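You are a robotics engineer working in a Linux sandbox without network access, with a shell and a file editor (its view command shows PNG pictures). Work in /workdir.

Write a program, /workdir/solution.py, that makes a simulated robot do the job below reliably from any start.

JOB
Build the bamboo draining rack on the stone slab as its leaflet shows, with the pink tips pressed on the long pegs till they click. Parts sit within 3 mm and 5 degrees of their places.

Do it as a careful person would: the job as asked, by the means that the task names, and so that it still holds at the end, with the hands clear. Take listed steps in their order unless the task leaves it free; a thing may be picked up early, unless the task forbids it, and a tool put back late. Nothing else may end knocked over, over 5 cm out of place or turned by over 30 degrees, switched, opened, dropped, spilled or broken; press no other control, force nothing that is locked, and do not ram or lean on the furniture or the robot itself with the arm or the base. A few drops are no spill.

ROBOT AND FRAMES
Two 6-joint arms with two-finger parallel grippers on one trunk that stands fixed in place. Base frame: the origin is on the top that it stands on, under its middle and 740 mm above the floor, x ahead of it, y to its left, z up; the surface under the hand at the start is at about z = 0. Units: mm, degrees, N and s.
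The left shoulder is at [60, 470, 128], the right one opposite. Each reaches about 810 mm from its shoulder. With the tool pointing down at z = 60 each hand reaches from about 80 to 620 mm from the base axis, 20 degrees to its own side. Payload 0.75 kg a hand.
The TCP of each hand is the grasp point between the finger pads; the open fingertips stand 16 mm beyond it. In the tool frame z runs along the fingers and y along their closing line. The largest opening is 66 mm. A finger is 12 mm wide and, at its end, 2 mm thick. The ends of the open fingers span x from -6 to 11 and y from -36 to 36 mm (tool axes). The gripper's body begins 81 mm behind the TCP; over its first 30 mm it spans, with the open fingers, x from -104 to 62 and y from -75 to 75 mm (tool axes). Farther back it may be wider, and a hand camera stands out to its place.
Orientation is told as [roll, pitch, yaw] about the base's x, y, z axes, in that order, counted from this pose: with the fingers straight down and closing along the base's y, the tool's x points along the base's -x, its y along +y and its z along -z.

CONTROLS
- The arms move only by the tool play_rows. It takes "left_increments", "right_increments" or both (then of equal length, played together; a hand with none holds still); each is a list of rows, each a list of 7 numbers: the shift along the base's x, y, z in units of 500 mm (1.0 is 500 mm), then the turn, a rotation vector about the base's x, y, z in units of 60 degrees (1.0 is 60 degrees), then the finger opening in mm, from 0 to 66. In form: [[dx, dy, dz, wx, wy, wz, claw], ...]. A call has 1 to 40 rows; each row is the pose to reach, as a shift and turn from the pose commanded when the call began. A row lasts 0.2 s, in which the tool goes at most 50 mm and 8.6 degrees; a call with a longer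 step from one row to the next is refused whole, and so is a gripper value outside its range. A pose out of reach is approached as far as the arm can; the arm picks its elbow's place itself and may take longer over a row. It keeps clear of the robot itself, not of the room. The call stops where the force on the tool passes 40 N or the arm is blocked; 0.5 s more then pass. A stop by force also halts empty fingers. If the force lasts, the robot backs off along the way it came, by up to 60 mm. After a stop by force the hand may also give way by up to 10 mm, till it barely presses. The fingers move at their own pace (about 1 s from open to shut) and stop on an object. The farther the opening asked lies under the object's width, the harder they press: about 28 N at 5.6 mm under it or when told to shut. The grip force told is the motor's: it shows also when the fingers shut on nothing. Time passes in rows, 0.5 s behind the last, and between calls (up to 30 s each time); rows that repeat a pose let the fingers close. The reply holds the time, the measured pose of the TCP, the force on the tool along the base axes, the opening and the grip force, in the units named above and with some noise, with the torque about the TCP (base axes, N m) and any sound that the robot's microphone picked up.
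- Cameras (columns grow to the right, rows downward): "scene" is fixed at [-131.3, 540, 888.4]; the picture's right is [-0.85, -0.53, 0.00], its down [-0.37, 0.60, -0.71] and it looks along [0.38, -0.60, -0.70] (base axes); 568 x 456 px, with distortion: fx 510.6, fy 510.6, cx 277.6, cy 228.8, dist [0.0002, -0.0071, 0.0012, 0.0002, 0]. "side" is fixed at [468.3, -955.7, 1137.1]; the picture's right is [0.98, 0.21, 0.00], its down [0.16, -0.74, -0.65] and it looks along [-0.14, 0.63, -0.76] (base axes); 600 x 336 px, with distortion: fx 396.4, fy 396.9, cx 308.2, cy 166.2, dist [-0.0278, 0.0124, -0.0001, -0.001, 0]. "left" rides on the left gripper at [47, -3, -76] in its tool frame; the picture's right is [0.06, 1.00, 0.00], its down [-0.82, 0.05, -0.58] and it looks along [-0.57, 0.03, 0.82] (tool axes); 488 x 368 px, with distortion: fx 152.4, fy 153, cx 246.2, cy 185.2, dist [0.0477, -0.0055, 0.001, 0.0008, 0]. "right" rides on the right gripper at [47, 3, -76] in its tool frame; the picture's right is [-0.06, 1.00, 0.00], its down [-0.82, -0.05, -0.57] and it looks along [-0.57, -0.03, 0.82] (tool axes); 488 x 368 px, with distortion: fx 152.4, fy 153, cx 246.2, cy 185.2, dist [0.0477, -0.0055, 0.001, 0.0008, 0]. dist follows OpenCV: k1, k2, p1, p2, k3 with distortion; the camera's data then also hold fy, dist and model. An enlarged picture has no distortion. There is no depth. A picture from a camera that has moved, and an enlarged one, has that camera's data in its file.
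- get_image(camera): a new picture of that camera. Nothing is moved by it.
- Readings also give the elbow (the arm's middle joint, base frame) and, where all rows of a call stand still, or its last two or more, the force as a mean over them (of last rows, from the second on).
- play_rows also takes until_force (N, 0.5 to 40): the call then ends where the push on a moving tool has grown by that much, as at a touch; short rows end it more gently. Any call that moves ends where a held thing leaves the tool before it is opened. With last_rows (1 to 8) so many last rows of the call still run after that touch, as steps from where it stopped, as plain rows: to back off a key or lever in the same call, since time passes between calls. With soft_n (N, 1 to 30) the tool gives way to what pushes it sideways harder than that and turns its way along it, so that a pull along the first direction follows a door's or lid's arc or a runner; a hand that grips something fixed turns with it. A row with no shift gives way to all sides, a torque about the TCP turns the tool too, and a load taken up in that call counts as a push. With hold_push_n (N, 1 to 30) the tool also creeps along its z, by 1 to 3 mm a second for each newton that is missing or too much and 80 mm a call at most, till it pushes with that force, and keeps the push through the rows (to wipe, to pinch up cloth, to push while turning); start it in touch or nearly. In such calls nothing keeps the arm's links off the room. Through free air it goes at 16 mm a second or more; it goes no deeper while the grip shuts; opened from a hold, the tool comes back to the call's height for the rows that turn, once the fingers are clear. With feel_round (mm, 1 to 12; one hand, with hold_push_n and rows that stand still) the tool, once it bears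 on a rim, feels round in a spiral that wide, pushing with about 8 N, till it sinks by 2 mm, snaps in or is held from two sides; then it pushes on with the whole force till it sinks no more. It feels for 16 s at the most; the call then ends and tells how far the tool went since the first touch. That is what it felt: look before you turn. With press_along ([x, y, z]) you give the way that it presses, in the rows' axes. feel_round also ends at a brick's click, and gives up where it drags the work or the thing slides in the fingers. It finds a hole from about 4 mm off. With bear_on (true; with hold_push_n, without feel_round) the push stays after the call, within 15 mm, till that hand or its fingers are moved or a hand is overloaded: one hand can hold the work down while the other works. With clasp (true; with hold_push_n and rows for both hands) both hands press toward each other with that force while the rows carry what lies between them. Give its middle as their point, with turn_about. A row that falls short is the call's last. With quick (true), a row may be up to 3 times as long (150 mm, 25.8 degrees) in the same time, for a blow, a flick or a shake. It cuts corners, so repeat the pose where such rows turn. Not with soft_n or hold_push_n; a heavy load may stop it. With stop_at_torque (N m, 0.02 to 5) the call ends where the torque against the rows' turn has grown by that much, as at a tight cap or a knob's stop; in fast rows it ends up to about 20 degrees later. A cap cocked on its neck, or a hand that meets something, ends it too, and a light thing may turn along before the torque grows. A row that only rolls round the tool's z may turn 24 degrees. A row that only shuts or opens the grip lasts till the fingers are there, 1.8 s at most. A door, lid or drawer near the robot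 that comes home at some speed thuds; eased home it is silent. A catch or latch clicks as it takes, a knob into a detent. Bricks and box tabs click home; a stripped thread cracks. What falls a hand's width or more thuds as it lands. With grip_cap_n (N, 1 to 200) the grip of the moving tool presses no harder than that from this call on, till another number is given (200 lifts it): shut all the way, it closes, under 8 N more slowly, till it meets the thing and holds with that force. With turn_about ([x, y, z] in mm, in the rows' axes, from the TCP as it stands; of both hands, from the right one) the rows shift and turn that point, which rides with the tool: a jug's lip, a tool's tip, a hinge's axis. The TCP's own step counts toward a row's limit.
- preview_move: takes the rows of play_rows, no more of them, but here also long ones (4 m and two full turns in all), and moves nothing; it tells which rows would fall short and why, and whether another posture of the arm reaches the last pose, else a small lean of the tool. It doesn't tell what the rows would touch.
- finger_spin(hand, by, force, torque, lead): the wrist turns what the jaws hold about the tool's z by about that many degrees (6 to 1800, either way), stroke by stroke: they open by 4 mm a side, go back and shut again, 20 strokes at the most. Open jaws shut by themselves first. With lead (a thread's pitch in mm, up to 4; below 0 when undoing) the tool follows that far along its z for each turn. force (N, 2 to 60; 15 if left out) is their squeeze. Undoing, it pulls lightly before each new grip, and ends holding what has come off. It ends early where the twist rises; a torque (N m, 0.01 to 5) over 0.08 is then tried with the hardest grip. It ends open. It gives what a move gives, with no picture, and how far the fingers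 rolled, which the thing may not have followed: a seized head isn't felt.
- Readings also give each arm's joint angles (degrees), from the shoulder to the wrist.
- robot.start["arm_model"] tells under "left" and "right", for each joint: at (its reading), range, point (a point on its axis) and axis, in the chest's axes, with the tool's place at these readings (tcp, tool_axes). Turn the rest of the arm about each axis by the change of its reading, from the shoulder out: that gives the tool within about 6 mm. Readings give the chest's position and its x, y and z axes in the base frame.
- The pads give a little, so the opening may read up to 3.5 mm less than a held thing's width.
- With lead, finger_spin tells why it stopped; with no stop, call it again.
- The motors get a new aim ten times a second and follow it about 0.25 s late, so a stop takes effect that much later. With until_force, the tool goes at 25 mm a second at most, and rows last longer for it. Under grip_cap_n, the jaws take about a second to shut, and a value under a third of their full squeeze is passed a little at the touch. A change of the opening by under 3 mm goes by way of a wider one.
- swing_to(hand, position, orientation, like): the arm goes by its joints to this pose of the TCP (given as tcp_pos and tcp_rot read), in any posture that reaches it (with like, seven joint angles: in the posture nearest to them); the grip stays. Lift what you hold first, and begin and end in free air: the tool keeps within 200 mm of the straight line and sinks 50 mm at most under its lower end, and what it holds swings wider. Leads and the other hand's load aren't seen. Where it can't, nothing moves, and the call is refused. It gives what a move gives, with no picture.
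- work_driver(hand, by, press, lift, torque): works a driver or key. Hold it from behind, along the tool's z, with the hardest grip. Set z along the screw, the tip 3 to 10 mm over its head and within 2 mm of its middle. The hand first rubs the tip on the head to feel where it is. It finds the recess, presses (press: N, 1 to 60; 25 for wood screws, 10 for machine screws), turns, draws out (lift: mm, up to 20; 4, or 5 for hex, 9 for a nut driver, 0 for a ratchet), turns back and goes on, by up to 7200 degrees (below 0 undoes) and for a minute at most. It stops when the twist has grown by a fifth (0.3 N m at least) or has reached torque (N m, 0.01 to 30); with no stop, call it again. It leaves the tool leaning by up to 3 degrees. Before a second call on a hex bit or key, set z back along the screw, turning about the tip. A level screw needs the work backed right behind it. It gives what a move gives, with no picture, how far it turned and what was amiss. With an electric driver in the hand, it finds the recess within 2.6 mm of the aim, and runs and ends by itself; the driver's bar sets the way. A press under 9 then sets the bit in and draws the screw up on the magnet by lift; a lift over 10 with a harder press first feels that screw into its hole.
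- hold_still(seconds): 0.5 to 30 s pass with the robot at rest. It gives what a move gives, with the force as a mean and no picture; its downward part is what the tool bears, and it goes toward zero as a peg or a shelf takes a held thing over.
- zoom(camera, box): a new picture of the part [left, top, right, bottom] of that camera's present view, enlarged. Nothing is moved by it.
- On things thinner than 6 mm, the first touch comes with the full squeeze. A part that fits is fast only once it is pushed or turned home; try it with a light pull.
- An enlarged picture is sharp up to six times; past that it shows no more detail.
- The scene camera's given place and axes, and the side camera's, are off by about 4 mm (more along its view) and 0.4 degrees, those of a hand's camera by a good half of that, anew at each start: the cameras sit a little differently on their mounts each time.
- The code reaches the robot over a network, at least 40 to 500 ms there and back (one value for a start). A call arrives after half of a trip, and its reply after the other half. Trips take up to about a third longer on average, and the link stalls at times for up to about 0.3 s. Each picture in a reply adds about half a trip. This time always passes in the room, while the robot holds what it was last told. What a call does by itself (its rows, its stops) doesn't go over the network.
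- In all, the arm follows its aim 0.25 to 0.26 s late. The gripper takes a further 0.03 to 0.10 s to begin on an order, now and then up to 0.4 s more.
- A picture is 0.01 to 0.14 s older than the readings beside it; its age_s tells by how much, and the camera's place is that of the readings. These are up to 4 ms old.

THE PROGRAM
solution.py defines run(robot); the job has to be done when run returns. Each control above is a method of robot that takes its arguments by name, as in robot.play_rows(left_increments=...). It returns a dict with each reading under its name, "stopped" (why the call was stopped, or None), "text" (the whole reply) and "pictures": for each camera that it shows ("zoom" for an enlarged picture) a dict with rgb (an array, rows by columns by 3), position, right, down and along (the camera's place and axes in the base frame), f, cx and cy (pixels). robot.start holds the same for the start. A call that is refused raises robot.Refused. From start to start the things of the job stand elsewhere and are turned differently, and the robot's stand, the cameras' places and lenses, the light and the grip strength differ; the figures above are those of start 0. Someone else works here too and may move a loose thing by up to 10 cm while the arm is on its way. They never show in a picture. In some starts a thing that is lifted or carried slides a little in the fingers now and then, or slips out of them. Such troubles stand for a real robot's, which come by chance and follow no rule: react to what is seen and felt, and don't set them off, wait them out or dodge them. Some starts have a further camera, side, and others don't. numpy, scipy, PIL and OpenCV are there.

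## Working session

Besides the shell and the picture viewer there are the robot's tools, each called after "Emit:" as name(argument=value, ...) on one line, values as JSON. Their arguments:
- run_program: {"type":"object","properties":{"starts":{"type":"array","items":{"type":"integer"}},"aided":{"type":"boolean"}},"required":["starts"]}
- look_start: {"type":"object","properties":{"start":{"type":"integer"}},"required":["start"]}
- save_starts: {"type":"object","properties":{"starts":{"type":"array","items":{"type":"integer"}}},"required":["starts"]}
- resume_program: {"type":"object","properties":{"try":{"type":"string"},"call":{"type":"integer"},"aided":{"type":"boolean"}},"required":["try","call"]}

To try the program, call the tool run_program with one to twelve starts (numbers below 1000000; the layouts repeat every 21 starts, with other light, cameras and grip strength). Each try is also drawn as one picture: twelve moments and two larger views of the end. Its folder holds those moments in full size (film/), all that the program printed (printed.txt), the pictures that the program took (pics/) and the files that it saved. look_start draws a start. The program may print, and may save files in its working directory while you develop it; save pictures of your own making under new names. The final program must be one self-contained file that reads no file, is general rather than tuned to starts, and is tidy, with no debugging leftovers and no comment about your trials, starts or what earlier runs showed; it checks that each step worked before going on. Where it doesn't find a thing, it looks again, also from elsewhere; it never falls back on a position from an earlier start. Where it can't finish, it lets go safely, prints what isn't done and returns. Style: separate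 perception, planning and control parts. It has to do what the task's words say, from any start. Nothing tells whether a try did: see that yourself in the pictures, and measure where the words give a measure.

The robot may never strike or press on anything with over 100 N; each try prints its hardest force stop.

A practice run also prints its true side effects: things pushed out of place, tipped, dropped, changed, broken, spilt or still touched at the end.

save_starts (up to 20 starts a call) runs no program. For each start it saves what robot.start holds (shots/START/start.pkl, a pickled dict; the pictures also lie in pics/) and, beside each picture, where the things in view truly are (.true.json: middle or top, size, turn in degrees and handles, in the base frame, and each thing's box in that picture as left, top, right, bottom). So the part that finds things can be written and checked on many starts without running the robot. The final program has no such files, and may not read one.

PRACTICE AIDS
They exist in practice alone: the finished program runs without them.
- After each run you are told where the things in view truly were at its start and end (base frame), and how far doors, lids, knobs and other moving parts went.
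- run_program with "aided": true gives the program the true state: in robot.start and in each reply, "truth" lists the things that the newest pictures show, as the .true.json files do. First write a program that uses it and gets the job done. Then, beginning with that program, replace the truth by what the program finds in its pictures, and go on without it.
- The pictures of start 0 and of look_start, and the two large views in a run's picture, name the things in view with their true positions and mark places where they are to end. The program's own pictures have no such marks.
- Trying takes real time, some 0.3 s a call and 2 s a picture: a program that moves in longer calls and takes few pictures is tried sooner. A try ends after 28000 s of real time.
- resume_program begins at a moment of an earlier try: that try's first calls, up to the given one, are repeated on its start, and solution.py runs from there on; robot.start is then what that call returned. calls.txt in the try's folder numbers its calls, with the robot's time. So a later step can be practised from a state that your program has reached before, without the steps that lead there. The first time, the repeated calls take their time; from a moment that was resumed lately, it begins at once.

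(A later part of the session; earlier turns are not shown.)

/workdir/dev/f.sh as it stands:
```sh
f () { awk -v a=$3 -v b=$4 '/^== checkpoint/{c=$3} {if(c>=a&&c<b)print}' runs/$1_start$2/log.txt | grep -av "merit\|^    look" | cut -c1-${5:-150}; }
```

View /tmp/m.png

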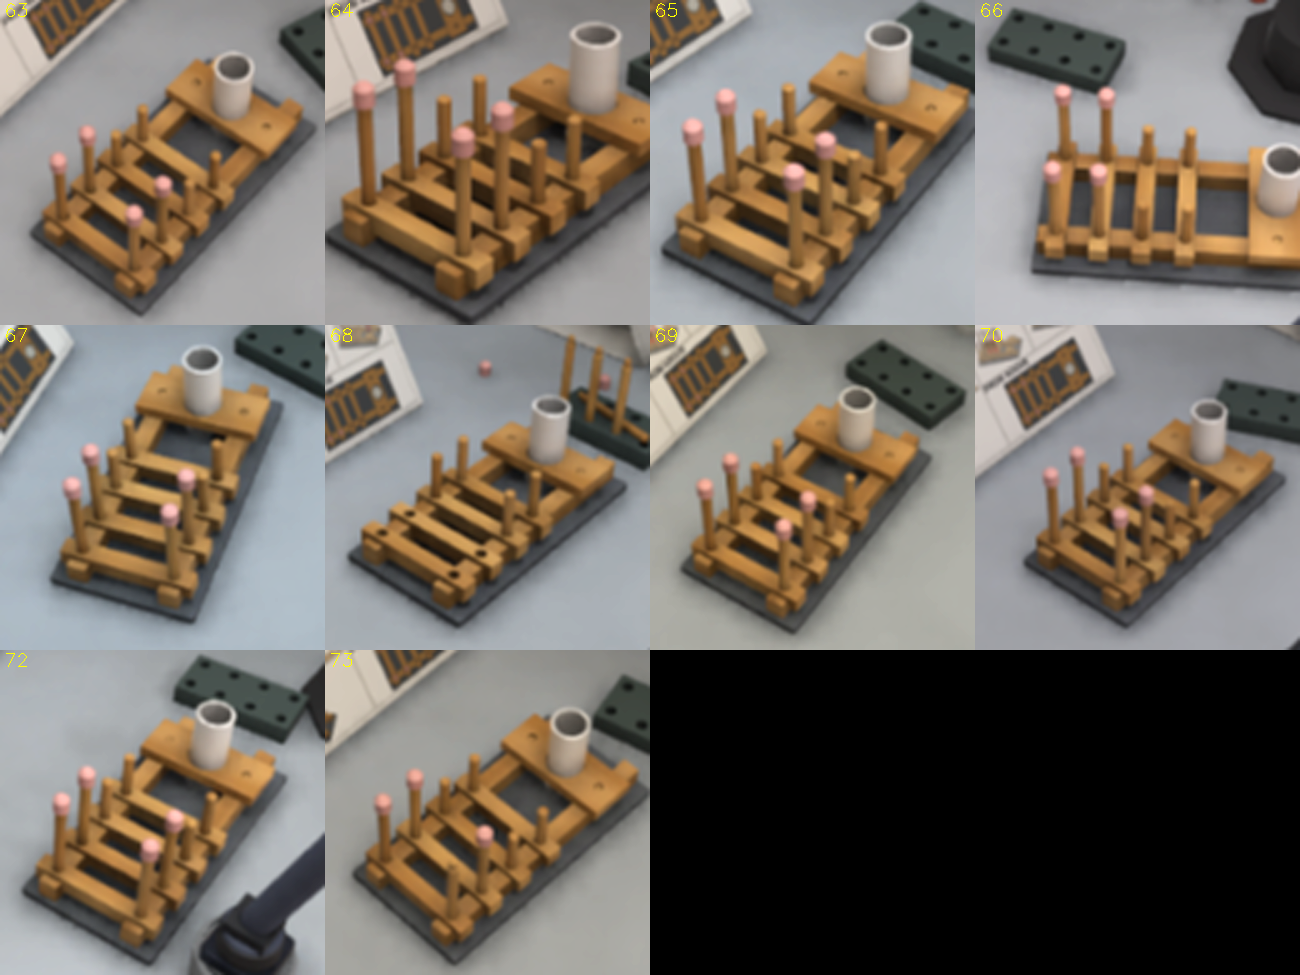

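```bash
cd /workdir && for s in 63 65 68 73; do echo "== $s"; grep -a '^DROP\|^##\|FOUND\|^STUCK' runs/034_start$s/log.txt | cut -c1-150; done
```

```text
== 63
DROP plate c253 [382.42  90.41  61.15]
## c254 t404 setback: the plate has slipped out of the fingers
 FOUND [422.3  118.01   7.  ] [-0. -0.  1.] [([419.0, 120.0, 7.0], -135.0, 0)]
DROP tip c454 [  93.13 -205.9   172.07]
## c455 t744 setback: the tip has slipped out of the fingers
 FOUND [ 108.03 -358.04    8.5 ] [-1.  0.  0.] []
## c544 t978 setback: the right arm was stopped: stopped in row 3 (right hand): the force on the tool passed its limit at 42 N (the readings are from 
## c582 t1090 setback: the tip isn't where it was
 FOUND [ 116.92 -359.15    8.5 ] [-1. -0.  0.] []
DROP short peg c730 [ 174.16 -142.56  107.92]
## c731 t1377 setback: the short peg has slipped out of the fingers
 FOUND [ 177.26 -174.84    6.  ] [-1.  0. -0.] [([176.0, -175.0, 6.0], -152.0, 90), ([342.0, -137.0, 60.0], -14.0, 0), ([342.0, -92.0, 60.0], 0.0, 0),
== 65
DROP rail c91 [ 414.93 -116.36   58.18]
## c92 t174 setback: the rail has slipped out of the fingers
 FOUND [ 476.17 -135.8    12.  ] [-0.  0.  1.] [([430.0, -123.0, 19.0], -88.0, 0), ([475.0, -136.0, 19.0], -88.0, 0)]
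DROP long peg c422 [ 277.35 -324.09  129.93]
## c423 t829 setback: the long peg has slipped out of the fingers
 FOUND [ 203.03 -335.77   23.99] [-0.94  0.   -0.35] [([312.0, 5.0, 83.0], -38.0, 0), ([201.0, -336.0, 25.0], -109.0, 110), ([212.0, -4.0, 83.0], -25.
DROP tip c592 [ 339.45 -373.47  170.39]
## c593 t1200 setback: the tip has slipped out of the fingers
 FOUND [ 270.4  -494.48    9.25] [ 0.  0. -1.] []
DROP short peg c673 [391.48 -87.39 144.65]
## c674 t1416 setback: the short peg has slipped out of the fingers
 FOUND [ 375.49 -170.09   40.  ] [-0. -0.  1.] [([374.0, -170.0, 40.0], -13.0, 0), ([274.0, -390.0, 46.0], -89.0, 0), ([315.0, -389.0, 46.0], -88.0, 0
DROP cup c816 [ 364.78 -329.83  118.52]
## c817 t1692 setback: the cup has slipped out of the fingers
 FOUND [ 394.04 -414.37   52.5 ] [-0.  0.  1.] []
== 68
DROP long peg c304 [ 242.06 -360.69  207.31]
## c305 t520 setback: the long peg has slipped out of the fingers
 FOUND [ 305.46 -377.7    31.89] [-1.  0. -0.] [([306.0, -379.0, 32.0], -104.0, 90), ([293.0, -359.0, 69.0], -92.0, 5), ([329.0, -361.0, 69.0], -91.0,
## c334 t578 setback: the long peg isn't where it was
 FOUND [300.96 -94.01  45.93] [-1.    0.    0.01] [([306.0, -379.0, 32.0], -104.0, 90), ([293.0, -359.0, 69.0], -92.0, 5), ([329.0, -361.0, 69.0], -91
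## c431 t770 setback: the long peg isn't where it was
 FOUND [ 295.73 -138.68   47.88] [-1.   -0.    0.03] [([306.0, -379.0, 32.0], -104.0, 90), ([293.0, -359.0, 69.0], -92.0, 5), ([329.0, -361.0, 69.0], 
## c464 t850 setback: the long peg isn't where it was
 FOUND [ 295.41 -138.15   47.58] [-1.   -0.    0.05] [([306.0, -379.0, 32.0], -104.0, 90), ([293.0, -359.0, 69.0], -92.0, 5), ([329.0, -361.0, 69.0], 
## c491 t918 setback: the long peg isn't where it was
 FOUND [ 295.4  -137.93   44.4 ] [-1.    0.   -0.04] [([306.0, -379.0, 32.0], -104.0, 90), ([293.0, -359.0, 69.0], -92.0, 5), ([329.0, -361.0, 69.0], 
## c523 t993 setback: the long peg isn't where it was
 FOUND [ 295.16 -138.03   43.81] [-1.    0.   -0.03] [([306.0, -379.0, 32.0], -104.0, 90), ([293.0, -359.0, 69.0], -92.0, 5), ([329.0, -361.0, 69.0], 
## c555 t1070 setback: the long peg isn't where it was
 FOUND [288.39 -98.13  48.76] [-1.   -0.01  0.  ] [([306.0, -379.0, 32.0], -104.0, 90), ([293.0, -359.0, 69.0], -92.0, 5), ([329.0, -361.0, 69.0], -91
## c585 t1143 setback: the long peg isn't where it was
 FOUND [288.28 -94.79  47.3 ] [-1.   -0.01 -0.  ] [([306.0, -379.0, 32.0], -104.0, 90), ([293.0, -359.0, 69.0], -92.0, 5), ([329.0, -361.0, 69.0], -91
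## c621 t1232 setback: the long peg isn't where it was
 FOUND [289.69 -92.99  47.86] [-1.   -0.01 -0.01] [([306.0, -379.0, 32.0], -104.0, 90), ([293.0, -359.0, 69.0], -92.0, 5), ([329.0, -361.0, 69.0], -91
## c653 t1312 setback: the long peg isn't where it was
 FOUND [ 293.7  -140.     48.31] [-0.99  0.    0.14] [([306.0, -379.0, 32.0], -104.0, 90), ([293.0, -359.0, 69.0], -92.0, 5), ([329.0, -361.0, 69.0], 
STUCK long peg too many setbacks with a long peg
DROP cup c796 [ 460.66 -293.01  117.  ]
## c797 t1590 setback: the cup has slipped out of the fingers
 FOUND [ 528.14 -356.3    52.5 ] [-0. -0.  1.] []
== 73
DROP long peg c363 [214.66 -31.34 144.47]
## c364 t597 setback: the long peg has slipped out of the fingers
 FOUND [147.34 -46.78   6.  ] [-1. -0.  0.] [([349.0, 5.0, 83.0], -42.0, 0), ([349.0, -41.0, 83.0], -27.0, 0), ([146.0, -48.0, 6.0], -177.0, 90), ([33
DROP tip c457 [ 156.29 -113.9   171.91]
## c458 t764 setback: the tip has slipped out of the fingers
 FOUND [ 227.98 -241.28   24.12] [-1.   -0.   -0.03] []
## c548 t1003 setback: the tip isn't where it was
 FOUND [ 229.81 -189.49   23.  ] [-1.   -0.    0.04] []
## c578 t1118 setback: the tip isn't where it was
 FOUND [ 231.39 -188.39   23.51] [-1.    0.    0.03] []
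## c610 t1205 setback: the tip isn't where it was
 FOUND [ 168.35 -230.08    8.5 ] [-1.  0.  0.] []
## c641 t1266 setback: the tip has slid in the fingers
## c688 t1395 setback: the tip doesn't go in
## c711 t1460 setback: the tip doesn't go in
## c735 t1527 setback: the tip doesn't go in
## c757 t1561 setback: no arm can bring a tip to its place
## c790 t1633 setback: no arm can bring a tip to its place
## c797 t1672 setback: the tip isn't where it was
STUCK tip a tip can't be found
DROP cup c1012 [ 413.34 -334.    119.14]
## c1013 t2036 setback: the cup has slipped out of the fingers
 FOUND [ 441.78 -408.97   52.5 ] [-0.  0.  1.] []
```

```bash
cd /workdir && . dev/f.sh; f 034 68 318 345 170 | head -60; cat src/56_search.py
```

```text
== checkpoint 324 long peg
 EXAMINED [ 305.31 -377.74   31.42] [ 0.97 -0.25 -0.  ] False
PICK c330 t552 right long peg at [ 288. -360.    6.] cost 0.6 tilt 12 yaw 14 spin 150 aside 0 at [-0.  0. 92.] tool [-0.21  0.   -0.98]
  recover w32.1 F[3. 0. 1.] off[1.01 0.24 0.91]
## c334 t578 setback: the long peg isn't where it was
SEEK long peg [ 287.57 -360.04    5.99] [([306.0, -379.0, 32.0], -104.0, 90), ([293.0, -359.0, 69.0], -92.0, 5), ([329.0, -361.0, 69.0], -91.0, 0), ([370.0, -362.0, 69.0]
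   frames 0.8s [ 393. -333.    9.][-1.  -0.1  0. ] [ 394. -327.    6.][ 1.   0.1 -0. ] [ 286. -149.   50.][-0.8 -0.6  0. ]
   frames 1.8s [ 285. -363.   89.][-0.1 -0.1  1. ] [ 286. -362.   89.][-0. -0.  1.] [ 304. -354.   47.][-0.9 -0.4 -0.1]
   frames 3.2s [ 297. -358.   89.][0.1 0.  1. ] [ 288. -361.   89.][-0. -0.  1.] [ 295. -257.   58.][ 1. -0. -0.]
   frames 4.1s [ 296. -358.   89.][0.1 0.  1. ] [ 292. -360.   88.][ 0. -0.  1.] [ 291. -255.   59.][-1.  0.  0.]
   frames 4.8s [ 293. -359.   68.][0.1 0.  1. ] [ 293. -358.   68.][0.1 0.  1. ] [ 302. -369.   70.][-0.1  0.2  1. ]
   glide w65.9 F[2. 1. 1.] off[ 0.8   0.11 -0.16] dq [ 0.01 -0.03  0.    0.14  0.14 -0.17]
   glide w65.9 F[3. 2. 3.] off[ 0.89 -0.2  -1.69] dq [ 0.07 -0.14 -0.12  0.    0.16 -0.02]
   glide w65.9 F[ 1. -1.  1.] off[ 0.81 -0.88 -0.63] dq [-0.01 -0.24  0.22  0.08  0.02  0.09]
   frames 8.7s [ 293. -360.   89.][ 0. -0.  1.] [295. -92.  53.][ 1.  -0.  -0.1] [291. -87.  52.][ 1.  -0.1  0. ]
   frames 8.0s [ 293. -361.   89.][ 0.  -0.1  1. ] [298. -95.  50.][ 1.  0. -0.] [ 338. -112.   51.][ 0.1 -1.  -0. ]
 FOUND [300.96 -94.01  45.93] [-1.    0.    0.01] [([306.0, -379.0, 32.0], -104.0, 90), ([293.0, -359.0, 69.0], -92.0, 5), ([329.0, -361.0, 69.0], -91.0, 0), ([370.0, -36

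# ======================================================================== perception: a part that fell

def laid(shape):
    """The pose that puts a part's middle at the origin and its long axis along x."""
    return pose(rotation=turn((0, 90 * DEG * shape.round, 0))) @ pose(-shape.middle)


def squared(shape, frame, direction):
    """A part's pose, turned about its middle till its nearest face or its round side looks in a direction."""
    local = direction @ frame[:3, :3]
    nearest = np.abs(local) == np.abs(local).max()
    normal = unit(local * ((1, 1, 0) if shape.round and not nearest[2] else nearest))
    swing = Rotation.align_vectors(direction, frame[:3, :3] @ normal)[0].as_matrix()
    return pose(carry(frame, shape.middle), swing @ frame[:3, :3]) @ pose(-shape.middle)


def rested(shape, frame):
    """The pose in which a part rests on the table, if the given one is much like it; else None."""
    rest = squared(shape, frame, UP)
    rest[2, 3] += shape.size[np.argmax(np.abs(rest[2, :3]))] / 2 - carry(rest, shape.middle)[2]
    corners = box_points(shape.low, shape.high, 1e3)
    return rest if np.abs(carry(rest, corners) - carry(frame, corners))[:, 2].max() < 7 else None


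def lookalikes(kind, frame):
    """The poses in which a part has much the same outline as when it lies along the x axis of a frame."""
    if kind == "tip":
        frame = pose(frame[:3, 3])
        turns = [turn(UP * yaw * DEG) for yaw in range(0, 360, 30)] + [turn((0, pitch * DEG, 0)) for pitch in (-90, 90)]
    else:
        turns = [turn(UP * yaw * DEG) @ turn((roll * DEG, 0, 0))
                 for yaw in ((0, 180) if kind in ("rail", "long peg", "cup") else (0,))
                 for roll in ((0, 90, 180, 270) if kind in ("rail", "bar") else (0,))]
    return [frame @ pose(rotation=rotation) @ laid(SHAPES[kind]) for rotation in turns]


def spigot_lead(view, frame):
    """By how many millimetres a view shows more of a long peg's thin end at its top than at its foot."""
    axis = carry(frame, np.arange(-14, LONG_PEG + 15)[:, None] * UP)
    across = unit(np.cross(frame[:3, 2], axis - view.camera()[:3, 3]))
    pixels, shown = view.pixels(axis[:, None] + np.arange(-9, 9.1, 0.5)[:, None] * across[:, None])
    widths = Picture.sample(view.materials[BAMBOO].astype(np.float32), pixels).sum(1)
    thin = (np.abs(widths / max(np.median(widths), 1) - 0.66) < 0.17) & shown.all(1)
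    return int(thin[-30:].sum()) - int(thin[:30].sum())


class Search:
    """Finds a part that may lie anyhow, by where views show its material and the known things don't explain it."""

    LEVELS = np.arange(5, 72, 6)

    def __init__(self, scene, thing):
        self.belief, self.thing, self.maps = scene.belief, thing, {}
        self.clutter = cv2.dilate(np.where(WORKTOP, scene.strangers, 1).astype(np.float32), disc(2))
        solids = [solid for other in self.belief.things if other is not thing for solid in solids_of(other)]
        self.ground = cv2.erode(height_map(solids), disc(1))
        half = np.abs(laid(thing.shape)[:3, :3] @ thing.shape.size) / 2 - 1
        self.length, self.body = half[0], box_points(-half, half, (half[0] / 8 + 3, min(half[1], 15), half[2]))
        if thing.shape.round:
            self.body[:, 1:] *= half[1] / np.maximum(np.linalg.norm(self.body[:, 1:], axis=1, keepdims=True), half[1])

    def stopped(self, eye, rays):
        """Which rays meet things that stood there all along, or pass beside the table."""
        heights = np.arange(0, eye[2], 14)
        points = eye[:2] + rays[:, None, :2] * ((heights - eye[2]) / np.minimum(rays[:, 2:], -0.01))[..., None]
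        return np.any(self.clutter[cells_of(points)] > heights, 1)

    def maps_of(self, view):
        """For each pixel, the distance of the known things and how much it speaks for the part or against it."""
        if view not in self.maps:
            camera, material, (width, height) = view.camera(), self.thing.shape.material, view.picture.size
            pixels = np.moveaxis(np.mgrid[0.5:height:2, 0.5:width:2], 0, -1)[..., ::-1]
            placed = [(other.shape, other.pose()) for other in self.belief.things if other is not self.thing]
            rays = view.picture.rays(pixels) @ camera[:3, :3].T
            depth, owner, expected, _ = trace(placed, camera[:3, 3], rays)
            depth, explained = (cv2.resize(image.reshape(pixels.shape[:2]).astype(np.float32), None, fx=2, fy=2, interpolation=cv2.INTER_NEAREST)
                                for image in (depth, (expected == material) | ((owner < 0) & self.stopped(camera[:3, 3], rays))))
            share = view.materials[material].astype(np.float32)
            explained = cv2.dilate(explained, disc(1 + view.picture.focal[0] / 250))[:height, :width]
            self.maps[view] = depth, share * (1 - 0.9 * explained) - 1.3 * (1 - share)
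        return self.maps[view]

    def gain(self, views, points):
        total = np.zeros(points.shape[:-1])
        for view in views:
            depth, gain = self.maps_of(view)
            pixels, shown = view.pixels(points)
            x, y = np.moveaxis(np.clip(np.rint(pixels), 0, view.picture.size - 1).astype(int), -1, 0)
            total += gain[y, x] * (shown & (np.linalg.norm(points - view.camera()[:3, 3], axis=-1) < depth[y, x]))
        return total

    def grow(self, views, seed):
        """The score and the frame of the best way to lay the part through a point."""
        random, count = self.belief.random, 2400
        pitches = np.where(random.random(count) < 0.5, 0, np.minimum(random.uniform(0, 115 if self.thing.shape.round else 50, count), 90))
        angles = np.c_[random.uniform(-np.pi, np.pi, count), -pitches * DEG, np.zeros(count)]
        along = Rotation.from_euler("ZYX", angles).apply((self.length, 0, 0)) * random.uniform(-1, 1, (count, 1))
        trials = np.c_[seed + along + random.normal(size=(count, 3)) * (3, 3, 6), angles]
        scale = np.r_[1, 1, 1, 1 / self.length, 1 / self.length, 0 if self.thing.shape.round else 1 / 30]
        for width in (10, 8, 6, 4, 3, 3, 2, 2, 1.5, 1, 0.7):
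            points = np.swapaxes(Rotation.from_euler("ZYX", trials[:, 3:]).as_matrix() @ self.body.T + trials[:, :3, None], 1, 2)
            gaps = np.min(points[..., 2] - self.ground[cells_of(points)], 1)
            scores = (self.gain(views, points).mean(1) - np.minimum(np.abs(gaps - 1), 8 - gaps.clip(None, 0) / 4) / 15
                      - 0.1 * np.abs(np.sin(2 * trials[:, 4:])).sum(1))
            best = trials[np.argsort(-scores)[:15]]
            trials = np.vstack([best, np.repeat(best, 20, 0) + random.normal(size=(300, 6)) * random.random((300, 6)) ** 2 * 1.5 * width * scale])
        return scores.max(), pose(best[0, :3], Rotation.from_euler("ZYX", best[0, 3:]).as_matrix())

    def frames(self, views, region):
        """Likely frames, best first, along whose x axis the part lies within a region of the grid."""
        inside = (region & (self.clutter < 15))[::2, ::2]
        seeds = np.array([np.c_[GRID[::2, ::2][inside], np.full(inside.sum(), level)] for level in self.LEVELS])
        volume = np.zeros(inside.shape + (len(self.LEVELS),), np.float32)
        volume[inside] = self.gain(views, seeds).T
        gains = (volume - 0.8 * cv2.blur(np.maximum(volume, 0), (19, 19)) - self.LEVELS / 1000)[inside].T.ravel()
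        found = [self.grow(views, seeds.reshape(-1, 3)[i]) for i in peaks(gains, seeds.reshape(-1, 3), 0.4, 45, 4)]
        return [frame for score, frame in sorted(found, key=lambda pair: -pair[0]) if score > 0]
```

```bash
cd /workdir && cat src/57_scene.py
```

```text
# ======================================================================== perception: the scene

COUNTS = {"slab": 1, "rail": 2, "plate": 1, "bar": 4, "holder": 1, "cup": 1, "tip": 4}
LARGE, SMALL = ("slab", "rail", "plate", "bar", "holder"), ("cup", "tip")
UNSEEN_HEIGHT = 245
NOWHERE = flat(-3000, 0, 0, -np.pi / 2)
WORKTOP = np.all((GRID > (-50, -640)) & (GRID < (740, 480)), -1)


def around(frame, radius):
    """Points that span a patch round a pose."""
    return frame[:3, 3] + radius * np.vstack([np.eye(3)[:2], -np.eye(3)[:2]])


def sliding(thing, shift, angle):
    """The doubt of a thing that may have slid and turned on what bears it, and the frame in which that is given."""
    spins_unseen = thing.shape.round and abs(thing.pose()[2, 2]) > 0.99
    return spread((shift, shift, 0.01), (0.01, 0.01, 0.01 if spins_unseen else angle)), pose(thing.middle())


class Scene:
    """What is known of the table, and the ways to learn more."""

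    def __init__(self, belief, shoulders):
        self.belief, self.beyond_robot = belief, np.linalg.norm(GRID, axis=-1) > 75
        for shoulder in shoulders:
            self.beyond_robot &= np.linalg.norm(GRID - shoulder[:2], axis=-1) > 160
        self.strangers = np.full(CELLS, UNSEEN_HEIGHT, np.float32)

    def clutter(self):
        """The heights of what is neither a known thing nor the robot."""
        return self.strangers * self.beyond_robot

    def of_kind(self, kind):
        return [thing for thing in self.belief.things if thing.kind == kind]

    def loose(self, kind):
        return [thing for thing in self.of_kind(kind) if not thing.built]

    def family(self, root):
        """A thing with all that stands on it."""
        return [root] + [member for thing in self.belief.things if thing.parent is root for member in self.family(thing)]

    def missing(self, kinds):
        return [kind for kind in kinds if len(self.of_kind(kind)) < COUNTS[kind]]

    def lay(self, thing, parent, frame, shift, angle):
        """Puts a thing at a pose from which it may have slid by about a shift and turned by about an angle."""
        self.belief.put(thing, parent, frame, np.zeros(6))
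        self.belief.loosen(thing, *sliding(thing, shift, angle))

    def look(self, eye, points=None):
        """Fits one picture, enlarged round the points if any are given; returns the support of the things in it."""
        picture = eye.shot(None if points is None else eye.box_round(points, 3))
        return eye.observe(picture, self.belief.things)

    def view(self, eye, picture=None):
        """Fits a whole picture and keeps it for finding things."""
        picture = picture or eye.shot()
        eye.observe(picture, self.belief.things)
        return View(eye, picture)

    def close_view(self, view, spot, radius):
        """An enlarged view of the space round a spot, taken from where the given view was."""
        eye = view.eye
        return View(eye, eye.shot(eye.box_round(spot + box_points(-np.ones(3), np.ones(3), 2) * radius, 5)), view.table)

    def create(self, kind):
        """A new thing, not yet placed; a holder comes with its pegs."""
        thing = self.belief.add(Thing(kind, NOWHERE), np.zeros(6))
        if kind == "holder":
            for peg, hole in zip(["long peg"] * 4 + ["short peg"] * 4, HOLDER_HOLES):
                self.belief.add(Thing(peg, hole, thing), spread((0.7, 0.7, 0.1), (0.8, 0.8, 0.01)))
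        return thing

    def taken(self, frame, root):
        """Whether another thing stands where this one is proposed."""
        for other in self.belief.things:
            if other.parent is None and other is not root:
                inside = carry(inverse(other.pose()), frame[:3, 3])[:2]
                if np.all(np.abs(inside) < other.shape.high[:2] + 4) and (other.kind != "slab" or root.kind == "holder"):
                    return True
        return False

    def suppose(self, thing, frame):
        """Puts a part that fell at a pose that was found by its rough outline."""
        rest, angle = rested(thing.shape, frame), 14 if thing.kind == "tip" else 3
        if rest is not None:
            return self.lay(thing, None, rest, 3, angle)
        sigma = spread(2, (angle, angle, 0.01) if thing.shape.round else (6, 2, 2))
        return self.belief.put(thing, None, frame, sigma, frame @ pose(thing.shape.middle))

    def merit(self, root, frame, views, fallen):
        """Puts a thing at a pose and fits it to the views that show it best; returns how well they bear it out."""
        if fallen:
            self.suppose(root, frame)
        else:
            self.lay(root, None, frame, 60, 15)
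        family, marks = self.family(root), []

        def showing(view):
            pixels, shown = view.pixels(carry(frame, box_points(root.shape.low, root.shape.high, 25)))
            return shown.mean() ** 4 * view.picture.focal[0] / np.linalg.norm(view.camera()[:3, 3] - frame[:3, 3])

        for rank, view in enumerate(sorted(views, key=showing, reverse=True)[:3]):
            with view.eye.back_at(view.stance):
                if rank == 0 and not fallen:
                    self.belief.tie(root, view.eye.node, 6, 3)
                support = view.eye.observe(view.picture, family)
            matches = {thing: view.agreement(self.belief.things, thing) for thing in support}
            if matches.get(root):
                values = [support[thing] * min(1, match[0] / 0.8) for thing, match in matches.items() if match]
                marks.append(((support[root] * min(1, matches[root][0] / 0.8) + np.mean(values)) / 2, matches[root][1]))
        return np.mean(marks, 0) if marks else np.zeros(2)

    def adopt(self, root, frames, views, fallen=False):
        """Gives a thing the best of several poses, if the views bear that out."""
        before, trials = self.belief.snapshot(), []
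        for frame in frames:
            merit, shading = self.merit(root, frame, views, fallen)
            trials.append((merit + 0.5 * shading * (fallen or root.kind == "rail"), merit, self.belief.snapshot()))
            self.belief.restore(before)
        _, merit, state = max(trials, key=lambda trial: trial[0])
        self.belief.restore(state if merit > 0.55 else before)
        return merit > 0.55

    def locate(self, root, frames, views_of):
        """Tries likely poses on the table for a thing, either way round if that matters; True once one is borne out."""
        while frames:
            frame = frames.pop(0)
            spins = (0, np.pi) if root.kind in ("rail", "holder") else (np.pi * (frame[:3, 0] @ root.pose()[:3, 0] < 0),)
            if not self.taken(frame, root) and self.adopt(root, [frame @ flat(0, 0, 0, spin) for spin in spins], views_of(frame)):
                return True
        return False

    def discover(self, kinds, views, views_of=None):
        """Adds the things of these kinds that the views show and that aren't known yet."""
        for kind in self.missing(kinds):
            frames = find(kind, views, WORKTOP)
            while frames and self.missing([kind]):
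                thing = self.create(kind)
                if not self.locate(thing, frames, views_of or (lambda frame: views)):
                    for member in self.family(thing):
                        self.belief.remove(member)

    def review(self, views):
        """With the cameras now calibrated by first guesses, finds the large things anew in all views together."""
        for thing in list(self.belief.things):
            self.belief.remove(thing)
        self.belief.cov *= 2
        self.discover(LARGE, views)
```

```bash
cd /workdir && . dev/f.sh; f 034 73 480 800 150 | grep -av 'glide\|frames\|align' | head -90
```

```text
== checkpoint 505 tip
PICK c507 t857 right tip at [ 530. -385.    0.] cost 4.8 tilt 9 yaw -120 spin -240 aside 10 at [-9.  5.  4.] tool [-0.16 -0.   -0.99]
  held [ -0.16 -10.     0.84   0.01   0.19   0.08] w15.9 F[-4. -0.  0.] off[-1.25  0.98  0.85]
   SIGHT3 tip 0.96 slid [ 0.   -0.    0.4  -0.01  0.99  0.  ]
 INSERT [  0.    0.  116.2] stretch 0.91 w15.9 F[-4. -6. -2.] err[ 0.67  2.99 28.4   0.19  0.03  0.1 ]
   SIGHT2 tip 0.84 slid [-0.09 -0.01  0.09 -0.01  0.17  0.  ]
   lower 4.799999999999997 w15.9 F[0. 1. 2.] err[-0.59 -1.03  5.65 -0.3   0.08 -0.1 ]
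   lower 0 w15.9 F[0. 1. 6.] err[-1.23 -0.69  3.8  -0.5   0.53 -0.02]
   !! 530 None ['heard: snap']
   press w15.9 F[-1. -1.  6.] err[ 0.55  0.88 -0.01  0.14  0.04 -0.01] [-0.05  0.89  0.29  0.11  0.16 -0.07]
  inserted True w15.9 F[-1. -1.  6.] err[ 0.55  0.88 -0.01  0.14  0.04 -0.01] tool [ 1.03  0.04 -0.13]
  released
  RESULT tip [-0.35 -0.24  0.94  0.29 -0.26  0.  ] 
== checkpoint 535 tip
PICK c537 t948 right tip at [ 234. -248.   24.] cost 32.7 tilt 40 yaw 100 spin -240 aside 19 at [ -9. -17.   9.] tool [ 0.64 -0.58 -0.5 ]
  recover w66.0 F[-8. -3. 19.] off[-3.1   0.3   3.03]
## c548 t1003 setback: the tip isn't where it was
SEEK tip [ 233.24 -248.3    23.98] []
 FOUND [ 229.81 -189.49   23.  ] [-1.   -0.    0.04] []
== checkpoint 564 tip
   BARRED right [ 241.35 -192.95   41.4 ] ['row 20, 21, 22, 23, 24, 25, 26, 27, 28, 29, 30 (row 20: joint 6 at its end (1 is at the shoulder); short b
PICK c568 t1028 right tip at [ 230. -180.   23.] cost 36.2 tilt 80 yaw 97 spin -30 aside 19 at [-4. 19.  7.] tool [-0.12 -0.42 -0.9 ]
  recover w65.7 F[-0.  1.  1.] off[-4.24  2.45 -0.75]
## c578 t1118 setback: the tip isn't where it was
SEEK tip [ 229.29 -181.25   22.94] []
 FOUND [ 231.39 -188.39   23.51] [-1.    0.    0.03] []
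== checkpoint 594 tip
PICK c596 t1135 right tip at [ 231. -179.   23.] cost 37.1 tilt 100 yaw -95 spin -30 aside -19 at [-7. 18.  9.] tool [-0.17  0.57 -0.8 ]
  recover w63.4 F[-11.  -8.  30.] off[2.8  3.93 4.39]
## c610 t1205 setback: the tip isn't where it was
SEEK tip [ 231.46 -179.11   22.43] []
 FOUND [ 168.35 -230.08    8.5 ] [-1.  0.  0.] []
== checkpoint 627 tip
PICK c629 t1230 right tip at [ 173. -238.    9.] cost 5.0 tilt 60 yaw 119 spin 135 aside 0 at [4. 0. 6.] tool [ 0.5   0.   -0.87]
  held [-0.02  0.03 -0.73  0.21  0.    0.12] w16.2 F[-0. -1.  1.] off[ 0.04 -0.41 -0.62]
   SIGHT3 tip 0.88 slid [-1.93 -0.01  3.1  -0.12 -7.33  0.23]
  recover w16.2 F[-0. -1.  0.] off[0.   1.7  1.36]
## c641 t1266 setback: the tip has slid in the fingers
== checkpoint 642 tip
   SIGHT3 tip 0.87 slid [-0.5   0.03  1.12  0.03 -0.25 -0.09]
 SETDOWN [ 130.   -109.25    8.5 ] 90.0
   lower -1 w16.2 F[-1. -2. 14.] off[1.92 2.15 8.3 ]
  released
== checkpoint 655 tip
PICK c659 t1305 left tip at [ 130. -107.    8.] cost 6.6 tilt 60 yaw 90 spin 135 aside 0 at [4. 0. 6.] tool [ 0.5   0.   -0.87]
  held [-0.26 -0.01  0.12 -0.09 -0.16 -0.05] w15.8 F[0. 1. 0.] off[ 0.8  -0.13  0.29]
   SIGHT3 tip 0.96 slid [-0.62 -0.02  2.25  0.02  1.52 -0.02]
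 INSERT [  0.    0.  116.2] stretch 0.88 w15.8 F[-3.  4. -1.] err[-2.34 -1.   26.96  0.18  0.2  -0.19]
   SIGHT2 tip 0.90 slid [-0.13  0.01  0.26  0.01  0.21 -0.02]
   lower 4.799999999999997 w15.8 F[ 1. -1.  4.] err[ 0.92  0.38  9.19  0.45 -0.35 -0.15]
   feel w15.8 F[-0.  1.  5.] err[ 0.48 -0.2   9.28  0.4  -0.36 -0.23]
   lower 4.799999999999997 w15.8 F[ 1. -1.  4.] err[-0.41  1.87  9.15  0.4  -0.35 -0.03]
   feel w15.8 F[-2.  2.  4.] err[-2.35  0.22  9.12  0.54 -0.24 -0.18]
   lower 4.799999999999997 w15.8 F[-1.  1.  2.] err[ 2.35 -0.45  9.42  0.45 -0.25 -0.15]
   feel w15.8 F[-1.  1.  4.] err[ 2.79 -1.3   9.24  0.39 -0.25 -0.14]
   lower 4.799999999999997 w15.8 F[ 2. -2.  4.] err[ 0.76 -1.43  9.11  0.56 -0.34 -0.09]
   feel w15.8 F[-1.  2.  4.] err[-1.3  -2.1   9.06  0.65 -0.23 -0.32]
   lower 4.799999999999997 w15.8 F[ 3. -3.  5.] err[ 1.63  3.34  9.3   0.37 -0.54  0.18]
   feel w15.8 F[ 1. -0.  4.] err[ 1.62  2.24  9.19  0.54 -0.12 -0.18]
  inserted False w15.8 F[ 1. -0.  4.] err[ 1.62  2.24  9.19  0.54 -0.12 -0.18] tool [-8.64  2.32 -3.46]
  recover w15.8 F[ 1. -0.  4.] err[ 1.62  2.24  9.19  0.54 -0.12 -0.18]
## c688 t1395 setback: the tip doesn't go in
== checkpoint 689 tip
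   SIGHT3 tip 0.91 slid [-0.73 -0.04  1.09  0.02  0.01 -0.02]
 INSERT [  0.    0.  116.2] stretch 0.79 w15.8 F[ 2. -2. -1.] err[-2.7   1.64 20.41 -0.78  0.64  0.21]
   SIGHT2 tip 0.81 slid [-0.14 -0.03  0.21  0.03 -0.01 -0.03]
   lower 4.799999999999997 w15.8 F[-0.  1.  2.] err[ 1.2   0.34  9.7   0.06 -0.56  0.14]
   feel w15.8 F[-0. -0.  5.] err[ 1.04  0.85  9.68  0.46 -0.41  0.02]
   lower 4.799999999999997 w15.8 F[ 2. -1.  4.] err[ 0.88  1.7   9.57  0.21 -0.54 -0.11]
   feel w15.8 F[-0.  0.  3.] err[-0.39  2.71  9.73  0.5  -0.4  -0.19]
   lower 4.799999999999997 w15.8 F[ 1. -2.  3.] err[ 1.81 -0.53  9.84  0.28 -0.64  0.37]
   feel w15.8 F[1. 0. 4.] err[ 1.96 -0.94  9.73  0.35 -0.43  0.04]
   lower 4.799999999999997 w15.8 F[-0. -0.  3.] err[ 0.58 -0.65  9.81  0.32 -0.64 -0.04]
   feel w15.8 F[-0.  1.  5.] err[-0.98 -1.35  9.48  0.03 -0.47 -0.07]
   lower 4.799999999999997 w15.8 F[-0.  1.  3.] err[ 3.03  2.21  9.63  0.38 -0.63  0.25]
   feel w15.8 F[ 0. -1.  5.] err[ 3.53  2.    9.41  0.5  -0.41 -0.2 ]
  inserted False w15.8 F[ 0. -1.  5.] err[ 3.53  2.    9.41  0.5  -0.41 -0.2 ] tool [-9.85  2.09 -1.91]
  recover w15.8 F[ 0. -1.  5.] err[ 3.53  2.    9.41  0.5  -0.41 -0.2 ]
## c711 t1460 setback: the tip doesn't go in
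== checkpoint 712 tip
   SIGHT3 tip 0.86 slid [ 0.09 -0.   -0.19 -0.01 -0.36  0.02]
 INSERT [  0.    0.  116.2] stretch 0.74 w15.8 F[ 1. -2.  1.] err[ 2.57 -0.35 23.03 -0.27  0.19 -0.28]
   SIGHT2 tip 0.78 slid [ 0.01  0.   -0.08 -0.01 -0.24  0.01]
   lower 4.799999999999997 w15.8 F[1. 1. 2.] err[ 1.56  1.19  9.68  0.37 -0.49  0.23]
   feel w15.8 F[-0. -1.  3.] err[ 0.71  1.25  9.56  0.61 -0.36  0.06]
   lower 4.799999999999997 w15.8 F[ 1. -2.  4.] err[ 0.24  3.62  9.53  0.16 -0.51  0.19]
   feel w15.8 F[0. 0. 5.] err[-0.47  2.62  9.42  0.45 -0.38 -0.1 ]
   lower 4.799999999999997 w15.8 F[-0. -1.  2.] err[ 2.17 -1.5   9.53  0.12 -0.53  0.3 ]
   feel w15.8 F[-2.  0.  4.] err[ 1.99 -1.02  9.41  0.46 -0.39 -0.1 ]
   lower 4.799999999999997 w15.8 F[ 1. -1.  2.] err[-0.72 -0.27  9.67  0.11 -0.53  0.4 ]
```

```bash
cd /workdir && ls runs/034_start73/ov | sort -n | awk -F. '$1>600 && $1<800' | tr '\n' ' '; cat dev/ov.py
```

```text
601.jpg 615.jpg 616.jpg 620.jpg 621.jpg 625.jpg 626.jpg 632.jpg 633.jpg 641.jpg 647.jpg 655.jpg 662.jpg 663.jpg 670.jpg 674.jpg 676.jpg 694.jpg 698.jpg 700.jpg 717.jpg 721.jpg 723.jpg 741.jpg 745.jpg 747.jpg 757.jpg 765.jpg 766.jpg 775.jpg 779.jpg 781.jpg 790.jpg 796.jpg 797.jpg import sys,cv2,numpy as np,os
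# ov.py RUN n n n [RUN n n ...] -> /tmp/m.png (nearest existing overlay)
ims=[]
for a in sys.argv[1:]:
    if '_' in a: run=a; have=[int(f[:-4]) for f in os.listdir(f'/workdir/runs/{run}/ov')]
    else: ims.append(cv2.imread(f'/workdir/runs/{run}/ov/{min(have,key=lambda h:abs(h-int(a))):03}.jpg'))
k=float(os.environ.get('K',.7)); ims=[cv2.resize(i,None,fx=k,fy=k,interpolation=cv2.INTER_AREA) for i in ims]; cols=int(os.environ.get('C',3))
h=max(i.shape[0] for i in ims);w=max(i.shape[1] for i in ims)
W=np.zeros((h*((len(ims)+cols-1)//cols),w*min(cols,len(ims)),3),np.uint8)
for j,i in enumerate(ims): W[j//cols*h:j//cols*h+i.shape[0],j%cols*w:j%cols*w+i.shape[1]]=i
cv2.imwrite('/tmp/m.png',W)
```

```bash
cd /workdir && K=0.9 python3 dev/ov.py 034_start73 626 632 633 663 670 676
```

```text
(no output)
```

View /tmp/m.png

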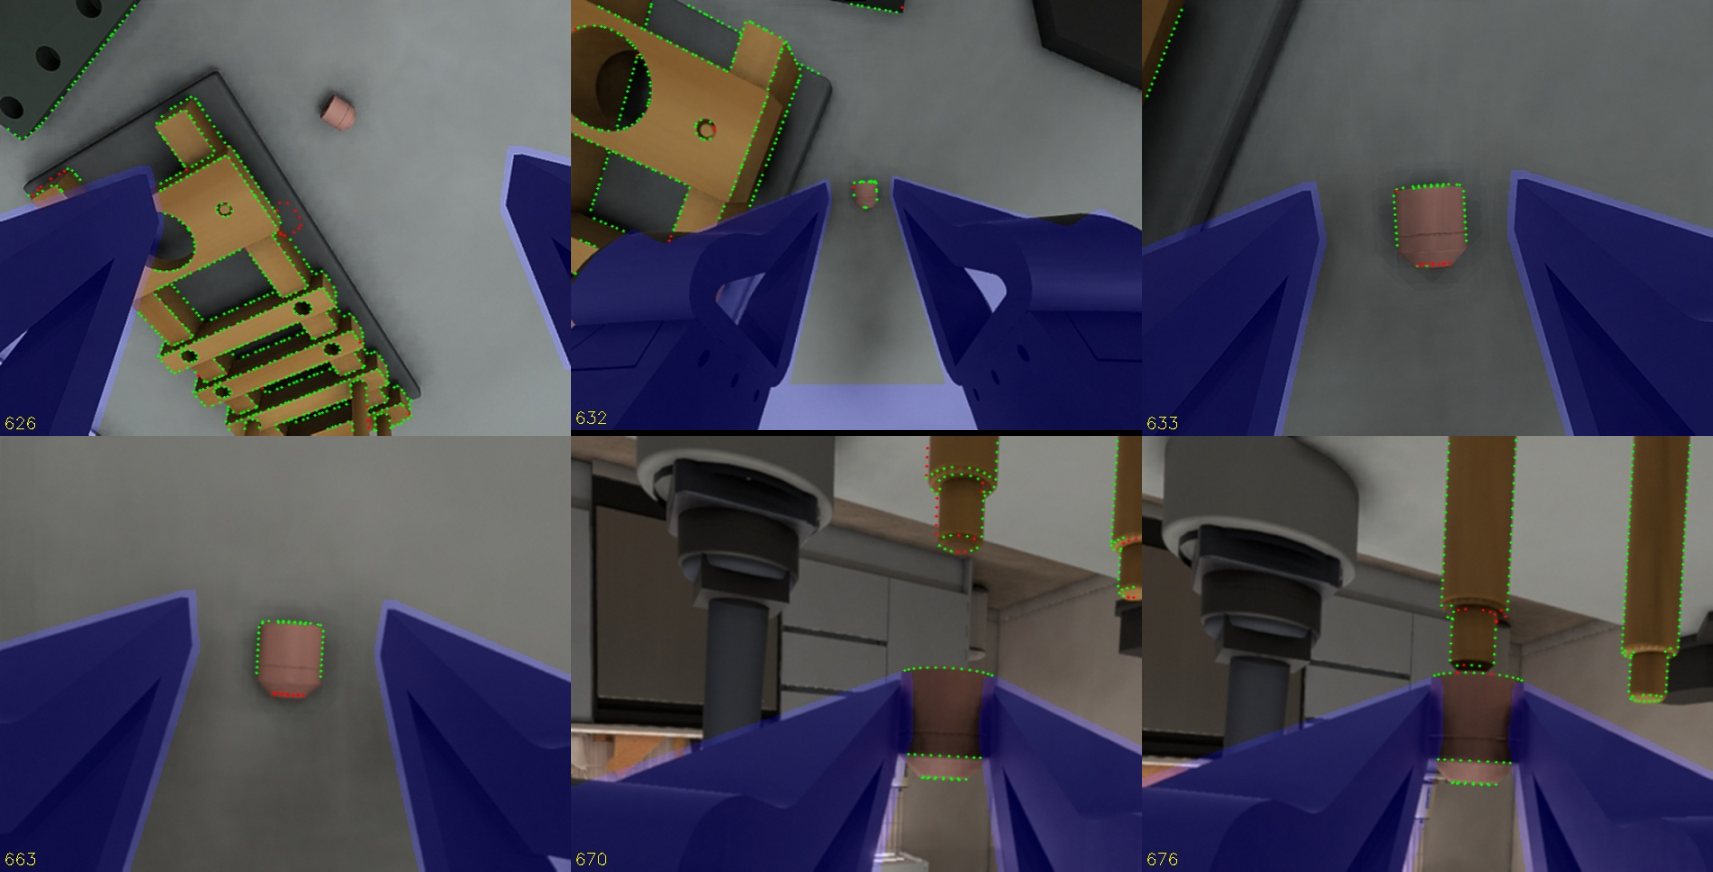

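```bash
cd /workdir && cat dev/sk.py; ls runs/034_start68/seek; cat src/50_eyes.py
```

```text
exec(open('/workdir/dev/lib.py').read())
class _U(pickle.Unpickler):
    def persistent_load(s,p): return {'none':lambda:None,'robot':lambda:None,'shape':lambda:SHAPES[p[1]],'cls':lambda:globals()[p[1]]}[p[0]]()
def load(f):
    b,t,was,vs,tr=_U(open(f,'rb')).load(); views=[]
    for eye,p,stance,table in vs:
        p.rgb=cv2.imdecode(np.frombuffer(p.rgb,np.uint8),1); p.smooth=cv2.GaussianBlur(p.rgb.astype(np.float32),(0,0),.7); p.tones=tone(p.smooth)
        with eye.back_at(stance): views.append(View(eye,p,table))
    return b,t,was,views,tr
def cases(run,kind=None):
    import re
    out=[]
    for d in sorted(glob.glob(f'/workdir/runs/{run}_start*'),key=lambda d:int(d.split('start')[-1])):
        kinds=re.findall(r'^SEEK ([a-z ]+) \[',open(d+'/log.txt').read(),re.M)
        for k,f in zip(kinds,sorted(glob.glob(d+'/seek/*.pkl'),key=lambda f:int(f.split('/')[-1][:-4]))):
            if kind in (None,k): out.append((d.split('start')[-1]+'/'+f.split('/')[-1][:-4],k,f))
    return out
def draw(b,t,v,size=260,crop=True,label=''):
    im=v.picture.rgb; px=v.pixels(carry(t.pose(),box_points(t.shape.low,t.shape.high,1e3)))[0]
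    c=(px.min(0)+px.max(0))/2; h=min(max(np.ptp(px,axis=0).max()*.6,25),250)
    if not crop: c,h=v.picture.size/2,v.picture.size[0]/2
    k=size/2/h; M=np.array([[k,0,size/2-k*c[0]],[0,k,size/2-k*c[1]]]); im=cv2.warpAffine(im,M,(size,size if crop else size*3//4+0),flags=cv2.INTER_CUBIC) if crop else cv2.resize(im,None,fx=k,fy=k,interpolation=cv2.INTER_AREA)
    if not crop: M=np.array([[k,0,0],[0,k,0]])
    snap=b.belief.snapshot()
    with v.eye.back_at(v.stance): e=b.belief.edges(v.picture,v.eye.node,[t])
    b.belief.restore(snap)
    if len(e):
        off,st=e.search(4); met=np.any((st>0)&(np.abs(off)<.4+2.2*e.noise[:,None]),1)
        for p,ok in zip(e.pixels@M[:,:2].T+M[:,2],met): cv2.circle(im,tuple((p*16).astype(int)),14,(0,255,0) if ok else (255,0,0),-1,cv2.LINE_AA,4)
    cv2.putText(im,label,(2,12),0,.45,(255,255,0)); return im
def _old(b):
    if 'clutter' in b.scene.__dict__: b.scene.strangers=b.scene.__dict__.pop('clutter')
    for t in b.belief.things: t.awkward=getattr(t,'awkward',getattr(t,'fell',False))
_load1=load
def load(*a):
    r=_load1(*a); _old(r[0] if isinstance(r,tuple) else r); return r
306.pkl
335.pkl
432.pkl
465.pkl
492.pkl
524.pkl
556.pkl
586.pkl
622.pkl
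654.pkl
798.pkl
# ======================================================================== perception: cameras

# A finger's outline as its hand's camera sees it, in tool axes, with y counted from the pad.
FINGER = np.array([(-27.3, 7.2, -56.7), (-1.1, -0.25, 14.6), (9.1, -0.1, 15.15), (19.4, 28.8, -42.2),
                   (24.5, 31.5, -42.5), (23.5, 32.5, -49), (21.3, 32, -54.6), (19, 28, -59.7), (5, 52, -75),
                   (-18, 52, -84), (-18, 6, -75)])
FINGERTIP_X, FINGERTIP_Z, WIDE_OPEN = 4.0, 15.2, 66.0


def finger_outline(opening, side):
    return FINGER * (1, side, 1) + (0, side * opening / 2, 0)


class Eye:
    """A camera that stands fixed in the room."""

    def __init__(self, robot, belief, name, parent=None):
        self.robot, self.belief, self.name = robot, belief, name
        self.wide = Picture(robot.start["pictures"][name])
        self.node = self.mount(parent)

    def mount(self, parent):
        return self.belief.add(Node(self.wide.told), spread((3, 3, 6), 0.4))

    def stance(self):
        """What it takes, besides the calibration, to tell later where the camera is now."""
        return None

    def camera_at(self, stance):
        return self.node.pose()

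    def stand_at(self, stance):
        pass

    @contextmanager
    def back_at(self, stance):
        """Lets a picture be fitted that was taken with the camera elsewhere."""
        now = self.stance()
        self.stand_at(stance)
        yield
        self.stand_at(now)

    def pixels(self, points):
        seen = carry(inverse(self.node.pose()), points)
        return self.wide.project(seen[seen[:, 2] > 10])

    def box_round(self, points, most):
        """The part of the view that holds the points, enlarged by no more than `most`; None for all of it."""
        pixels, size = self.pixels(points), self.wide.size
        if not len(pixels):
            return None
        low, high = np.clip(pixels.min(0) - 6, 0, size), np.clip(pixels.max(0) + 6, 0, size)
        half = size / 2 * max(np.max((high - low) / size), 1 / most)
        if half[0] > 0.42 * size[0]:
            return None
        middle = np.clip((low + high) / 2, half, size - half)
        return [int(round(v)) for v in np.r_[middle - half, middle + half]]

    def shot(self, box=None):
        if box is None:
            return Picture(self.robot.get_image(camera=self.name)["pictures"][self.name])
        return Picture(self.robot.zoom(camera=self.name, box=box)["pictures"]["zoom"])

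    def observe(self, picture, things):
        return self.belief.observe(picture, self.node, list(things))


class HandEye(Eye):
    """The camera on a gripper, with the filter's nodes for that arm's true pose."""

    SLACK = spread(0.35, 0.08)

    def __init__(self, robot, belief, name, chain, read):
        self.linkage = belief.add(Linkage(chain, read), Linkage.SIGMA)
        self.hand = belief.add(Node(np.eye(4), self.linkage), self.SLACK)
        self.read, self.opening, self.readings = read, robot.start[name + "_grip_width"], 1
        super().__init__(robot, belief, name, self.hand)

    def mount(self, parent):
        self.told = inverse(self.read) @ self.wide.told
        return self.belief.add(Node(self.told, parent), spread((1.3, 1.3, 3.5), 0.3))

    def stance(self):
        return self.linkage.q

    def camera_at(self, stance):
        return self.linkage.tool_at(stance) @ self.hand.value @ self.node.value

    def stand_at(self, q):
        """The farther the hand went, the more its unmodelled error has changed."""
        way = to_twist(inverse(self.linkage.chain.tool(self.linkage.q)) @ self.linkage.chain.tool(q))
        self.belief.fade(self.hand, np.exp(-np.linalg.norm(way * (1, 1, 1, 150, 150, 150)) / 150), self.SLACK)
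        self.linkage.stand_at(q)

    def follow(self, read, opening):
        self.read, self.opening = read, opening
        self.stand_at(self.linkage.chain.joints(read))

    def shot(self, box=None):
        picture = super().shot(box)
        self.readings += 1
        drift = to_twist(inverse(self.read @ self.told) @ picture.told)
        self.told = self.told @ from_twist(np.clip(drift, -spread(0.4, 0.15), spread(0.4, 0.15)) / self.readings)
        self.linkage.stand_at(self.linkage.chain.joints(picture.told @ inverse(self.told)))
        self.hide_fingers(picture)
        return picture

    def hide_fingers(self, picture):
        to_camera, steps = inverse(self.node.value), np.linspace(0, 1, 4, endpoint=False)[:, None, None]
        for side in (-1, 1):
            corners = finger_outline(self.opening, side)
            outline = (corners + steps * (np.roll(corners, -1, 0) - corners)).transpose(1, 0, 2).reshape(-1, 3)
            pixels = np.clip(picture.project(carry(to_camera, outline)), -9000, 9000)
            cv2.fillPoly(picture.hidden, [np.rint(pixels).astype(np.int32)], 1)
        picture.hidden[max(0, int(picture.centre[1] + 0.95 * picture.focal[1])):] = 1
        margin = 2 * int(1.5 + picture.focal[0] / 130) + 1
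        picture.hidden = cv2.dilate(picture.hidden, np.ones((margin, margin), np.uint8))

    def fingertip_edges(self, picture, side):
        """Points on a fingertip's outline in camera axes, their pixels and outward normals."""
        corners = carry(inverse(self.node.value), finger_outline(WIDE_OPEN, side))
        points, normals = [], []
        for first, shares in enumerate((np.linspace(0.65, 0.98, 12), np.linspace(0.15, 0.85, 6), np.linspace(0.05, 0.5, 12))):
            points.append(corners[first] + shares[:, None] * (corners[first + 1] - corners[first]))
            along = unit(np.diff(picture.project(points[-1][[0, -1]]), axis=0))[0]
            normals.append(np.tile(side * np.array([along[1], -along[0]]), (len(shares), 1)))
        return np.vstack(points), np.vstack(normals)

    def calibrate(self):
        """Corrects the camera's mount by the outlines of the wide open fingertips; True if they were made out."""
        corners = np.vstack([finger_outline(WIDE_OPEN, side)[1:3] for side in (-1, 1)])
        picture = self.shot(self.box_round(carry(self.hand.pose(), corners * (3, 1.4, 1)), 3))
        level, rows, misses = picture.tones[..., 0].copy(), [], []
        shifts = np.mgrid[-22:23, -22:23].reshape(2, -1).T
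        across = np.arange(-3, 3.1, 0.25)
        for side in (-1, 1):
            points, normals = self.fingertip_edges(picture, side)
            pixels, slopes = picture.slopes(points)
            outer, inner = (Picture.sample(level, pixels + shifts[:, None] + s * normals) for s in (1.5, -1.5))
            shift = shifts[np.argmax(np.minimum(outer - inner, 0.3).sum(1))]
            line = (pixels + shift)[:, None] + across[:, None] * normals[:, None]
            rise = np.diff(Picture.sample(picture.smooth.mean(2), line), axis=1)
            weight = np.maximum(rise, 0) ** 2 + 1e-9
            clear = (rise.sum(1) > 35) & np.all((pixels + shift > 4) & (pixels + shift < picture.size - 5), 1)
            if min(part.sum() for part in np.split(clear, (12, 18))) < 3:
                return False
            slope = np.einsum("ni,nij->nj", normals, slopes)
            rows.append(-np.c_[slope, np.cross(points, slope)][clear])
            misses.append((normals @ shift + weight @ (across[1:] - 0.125) / weight.sum(1))[clear])
        rows, misses = np.vstack(rows), np.concatenate(misses)
        rest = misses - rows @ np.linalg.lstsq(rows, misses, rcond=None)[0]
        if np.percentile(np.abs(rest), 80) > 0.6:
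            return False
        full = np.zeros((len(rows), len(self.belief.cov)))
        full[:, self.node.span] = rows
        self.belief.measure(full, misses, np.hypot(1.5, 5 * rest))
        return True
```

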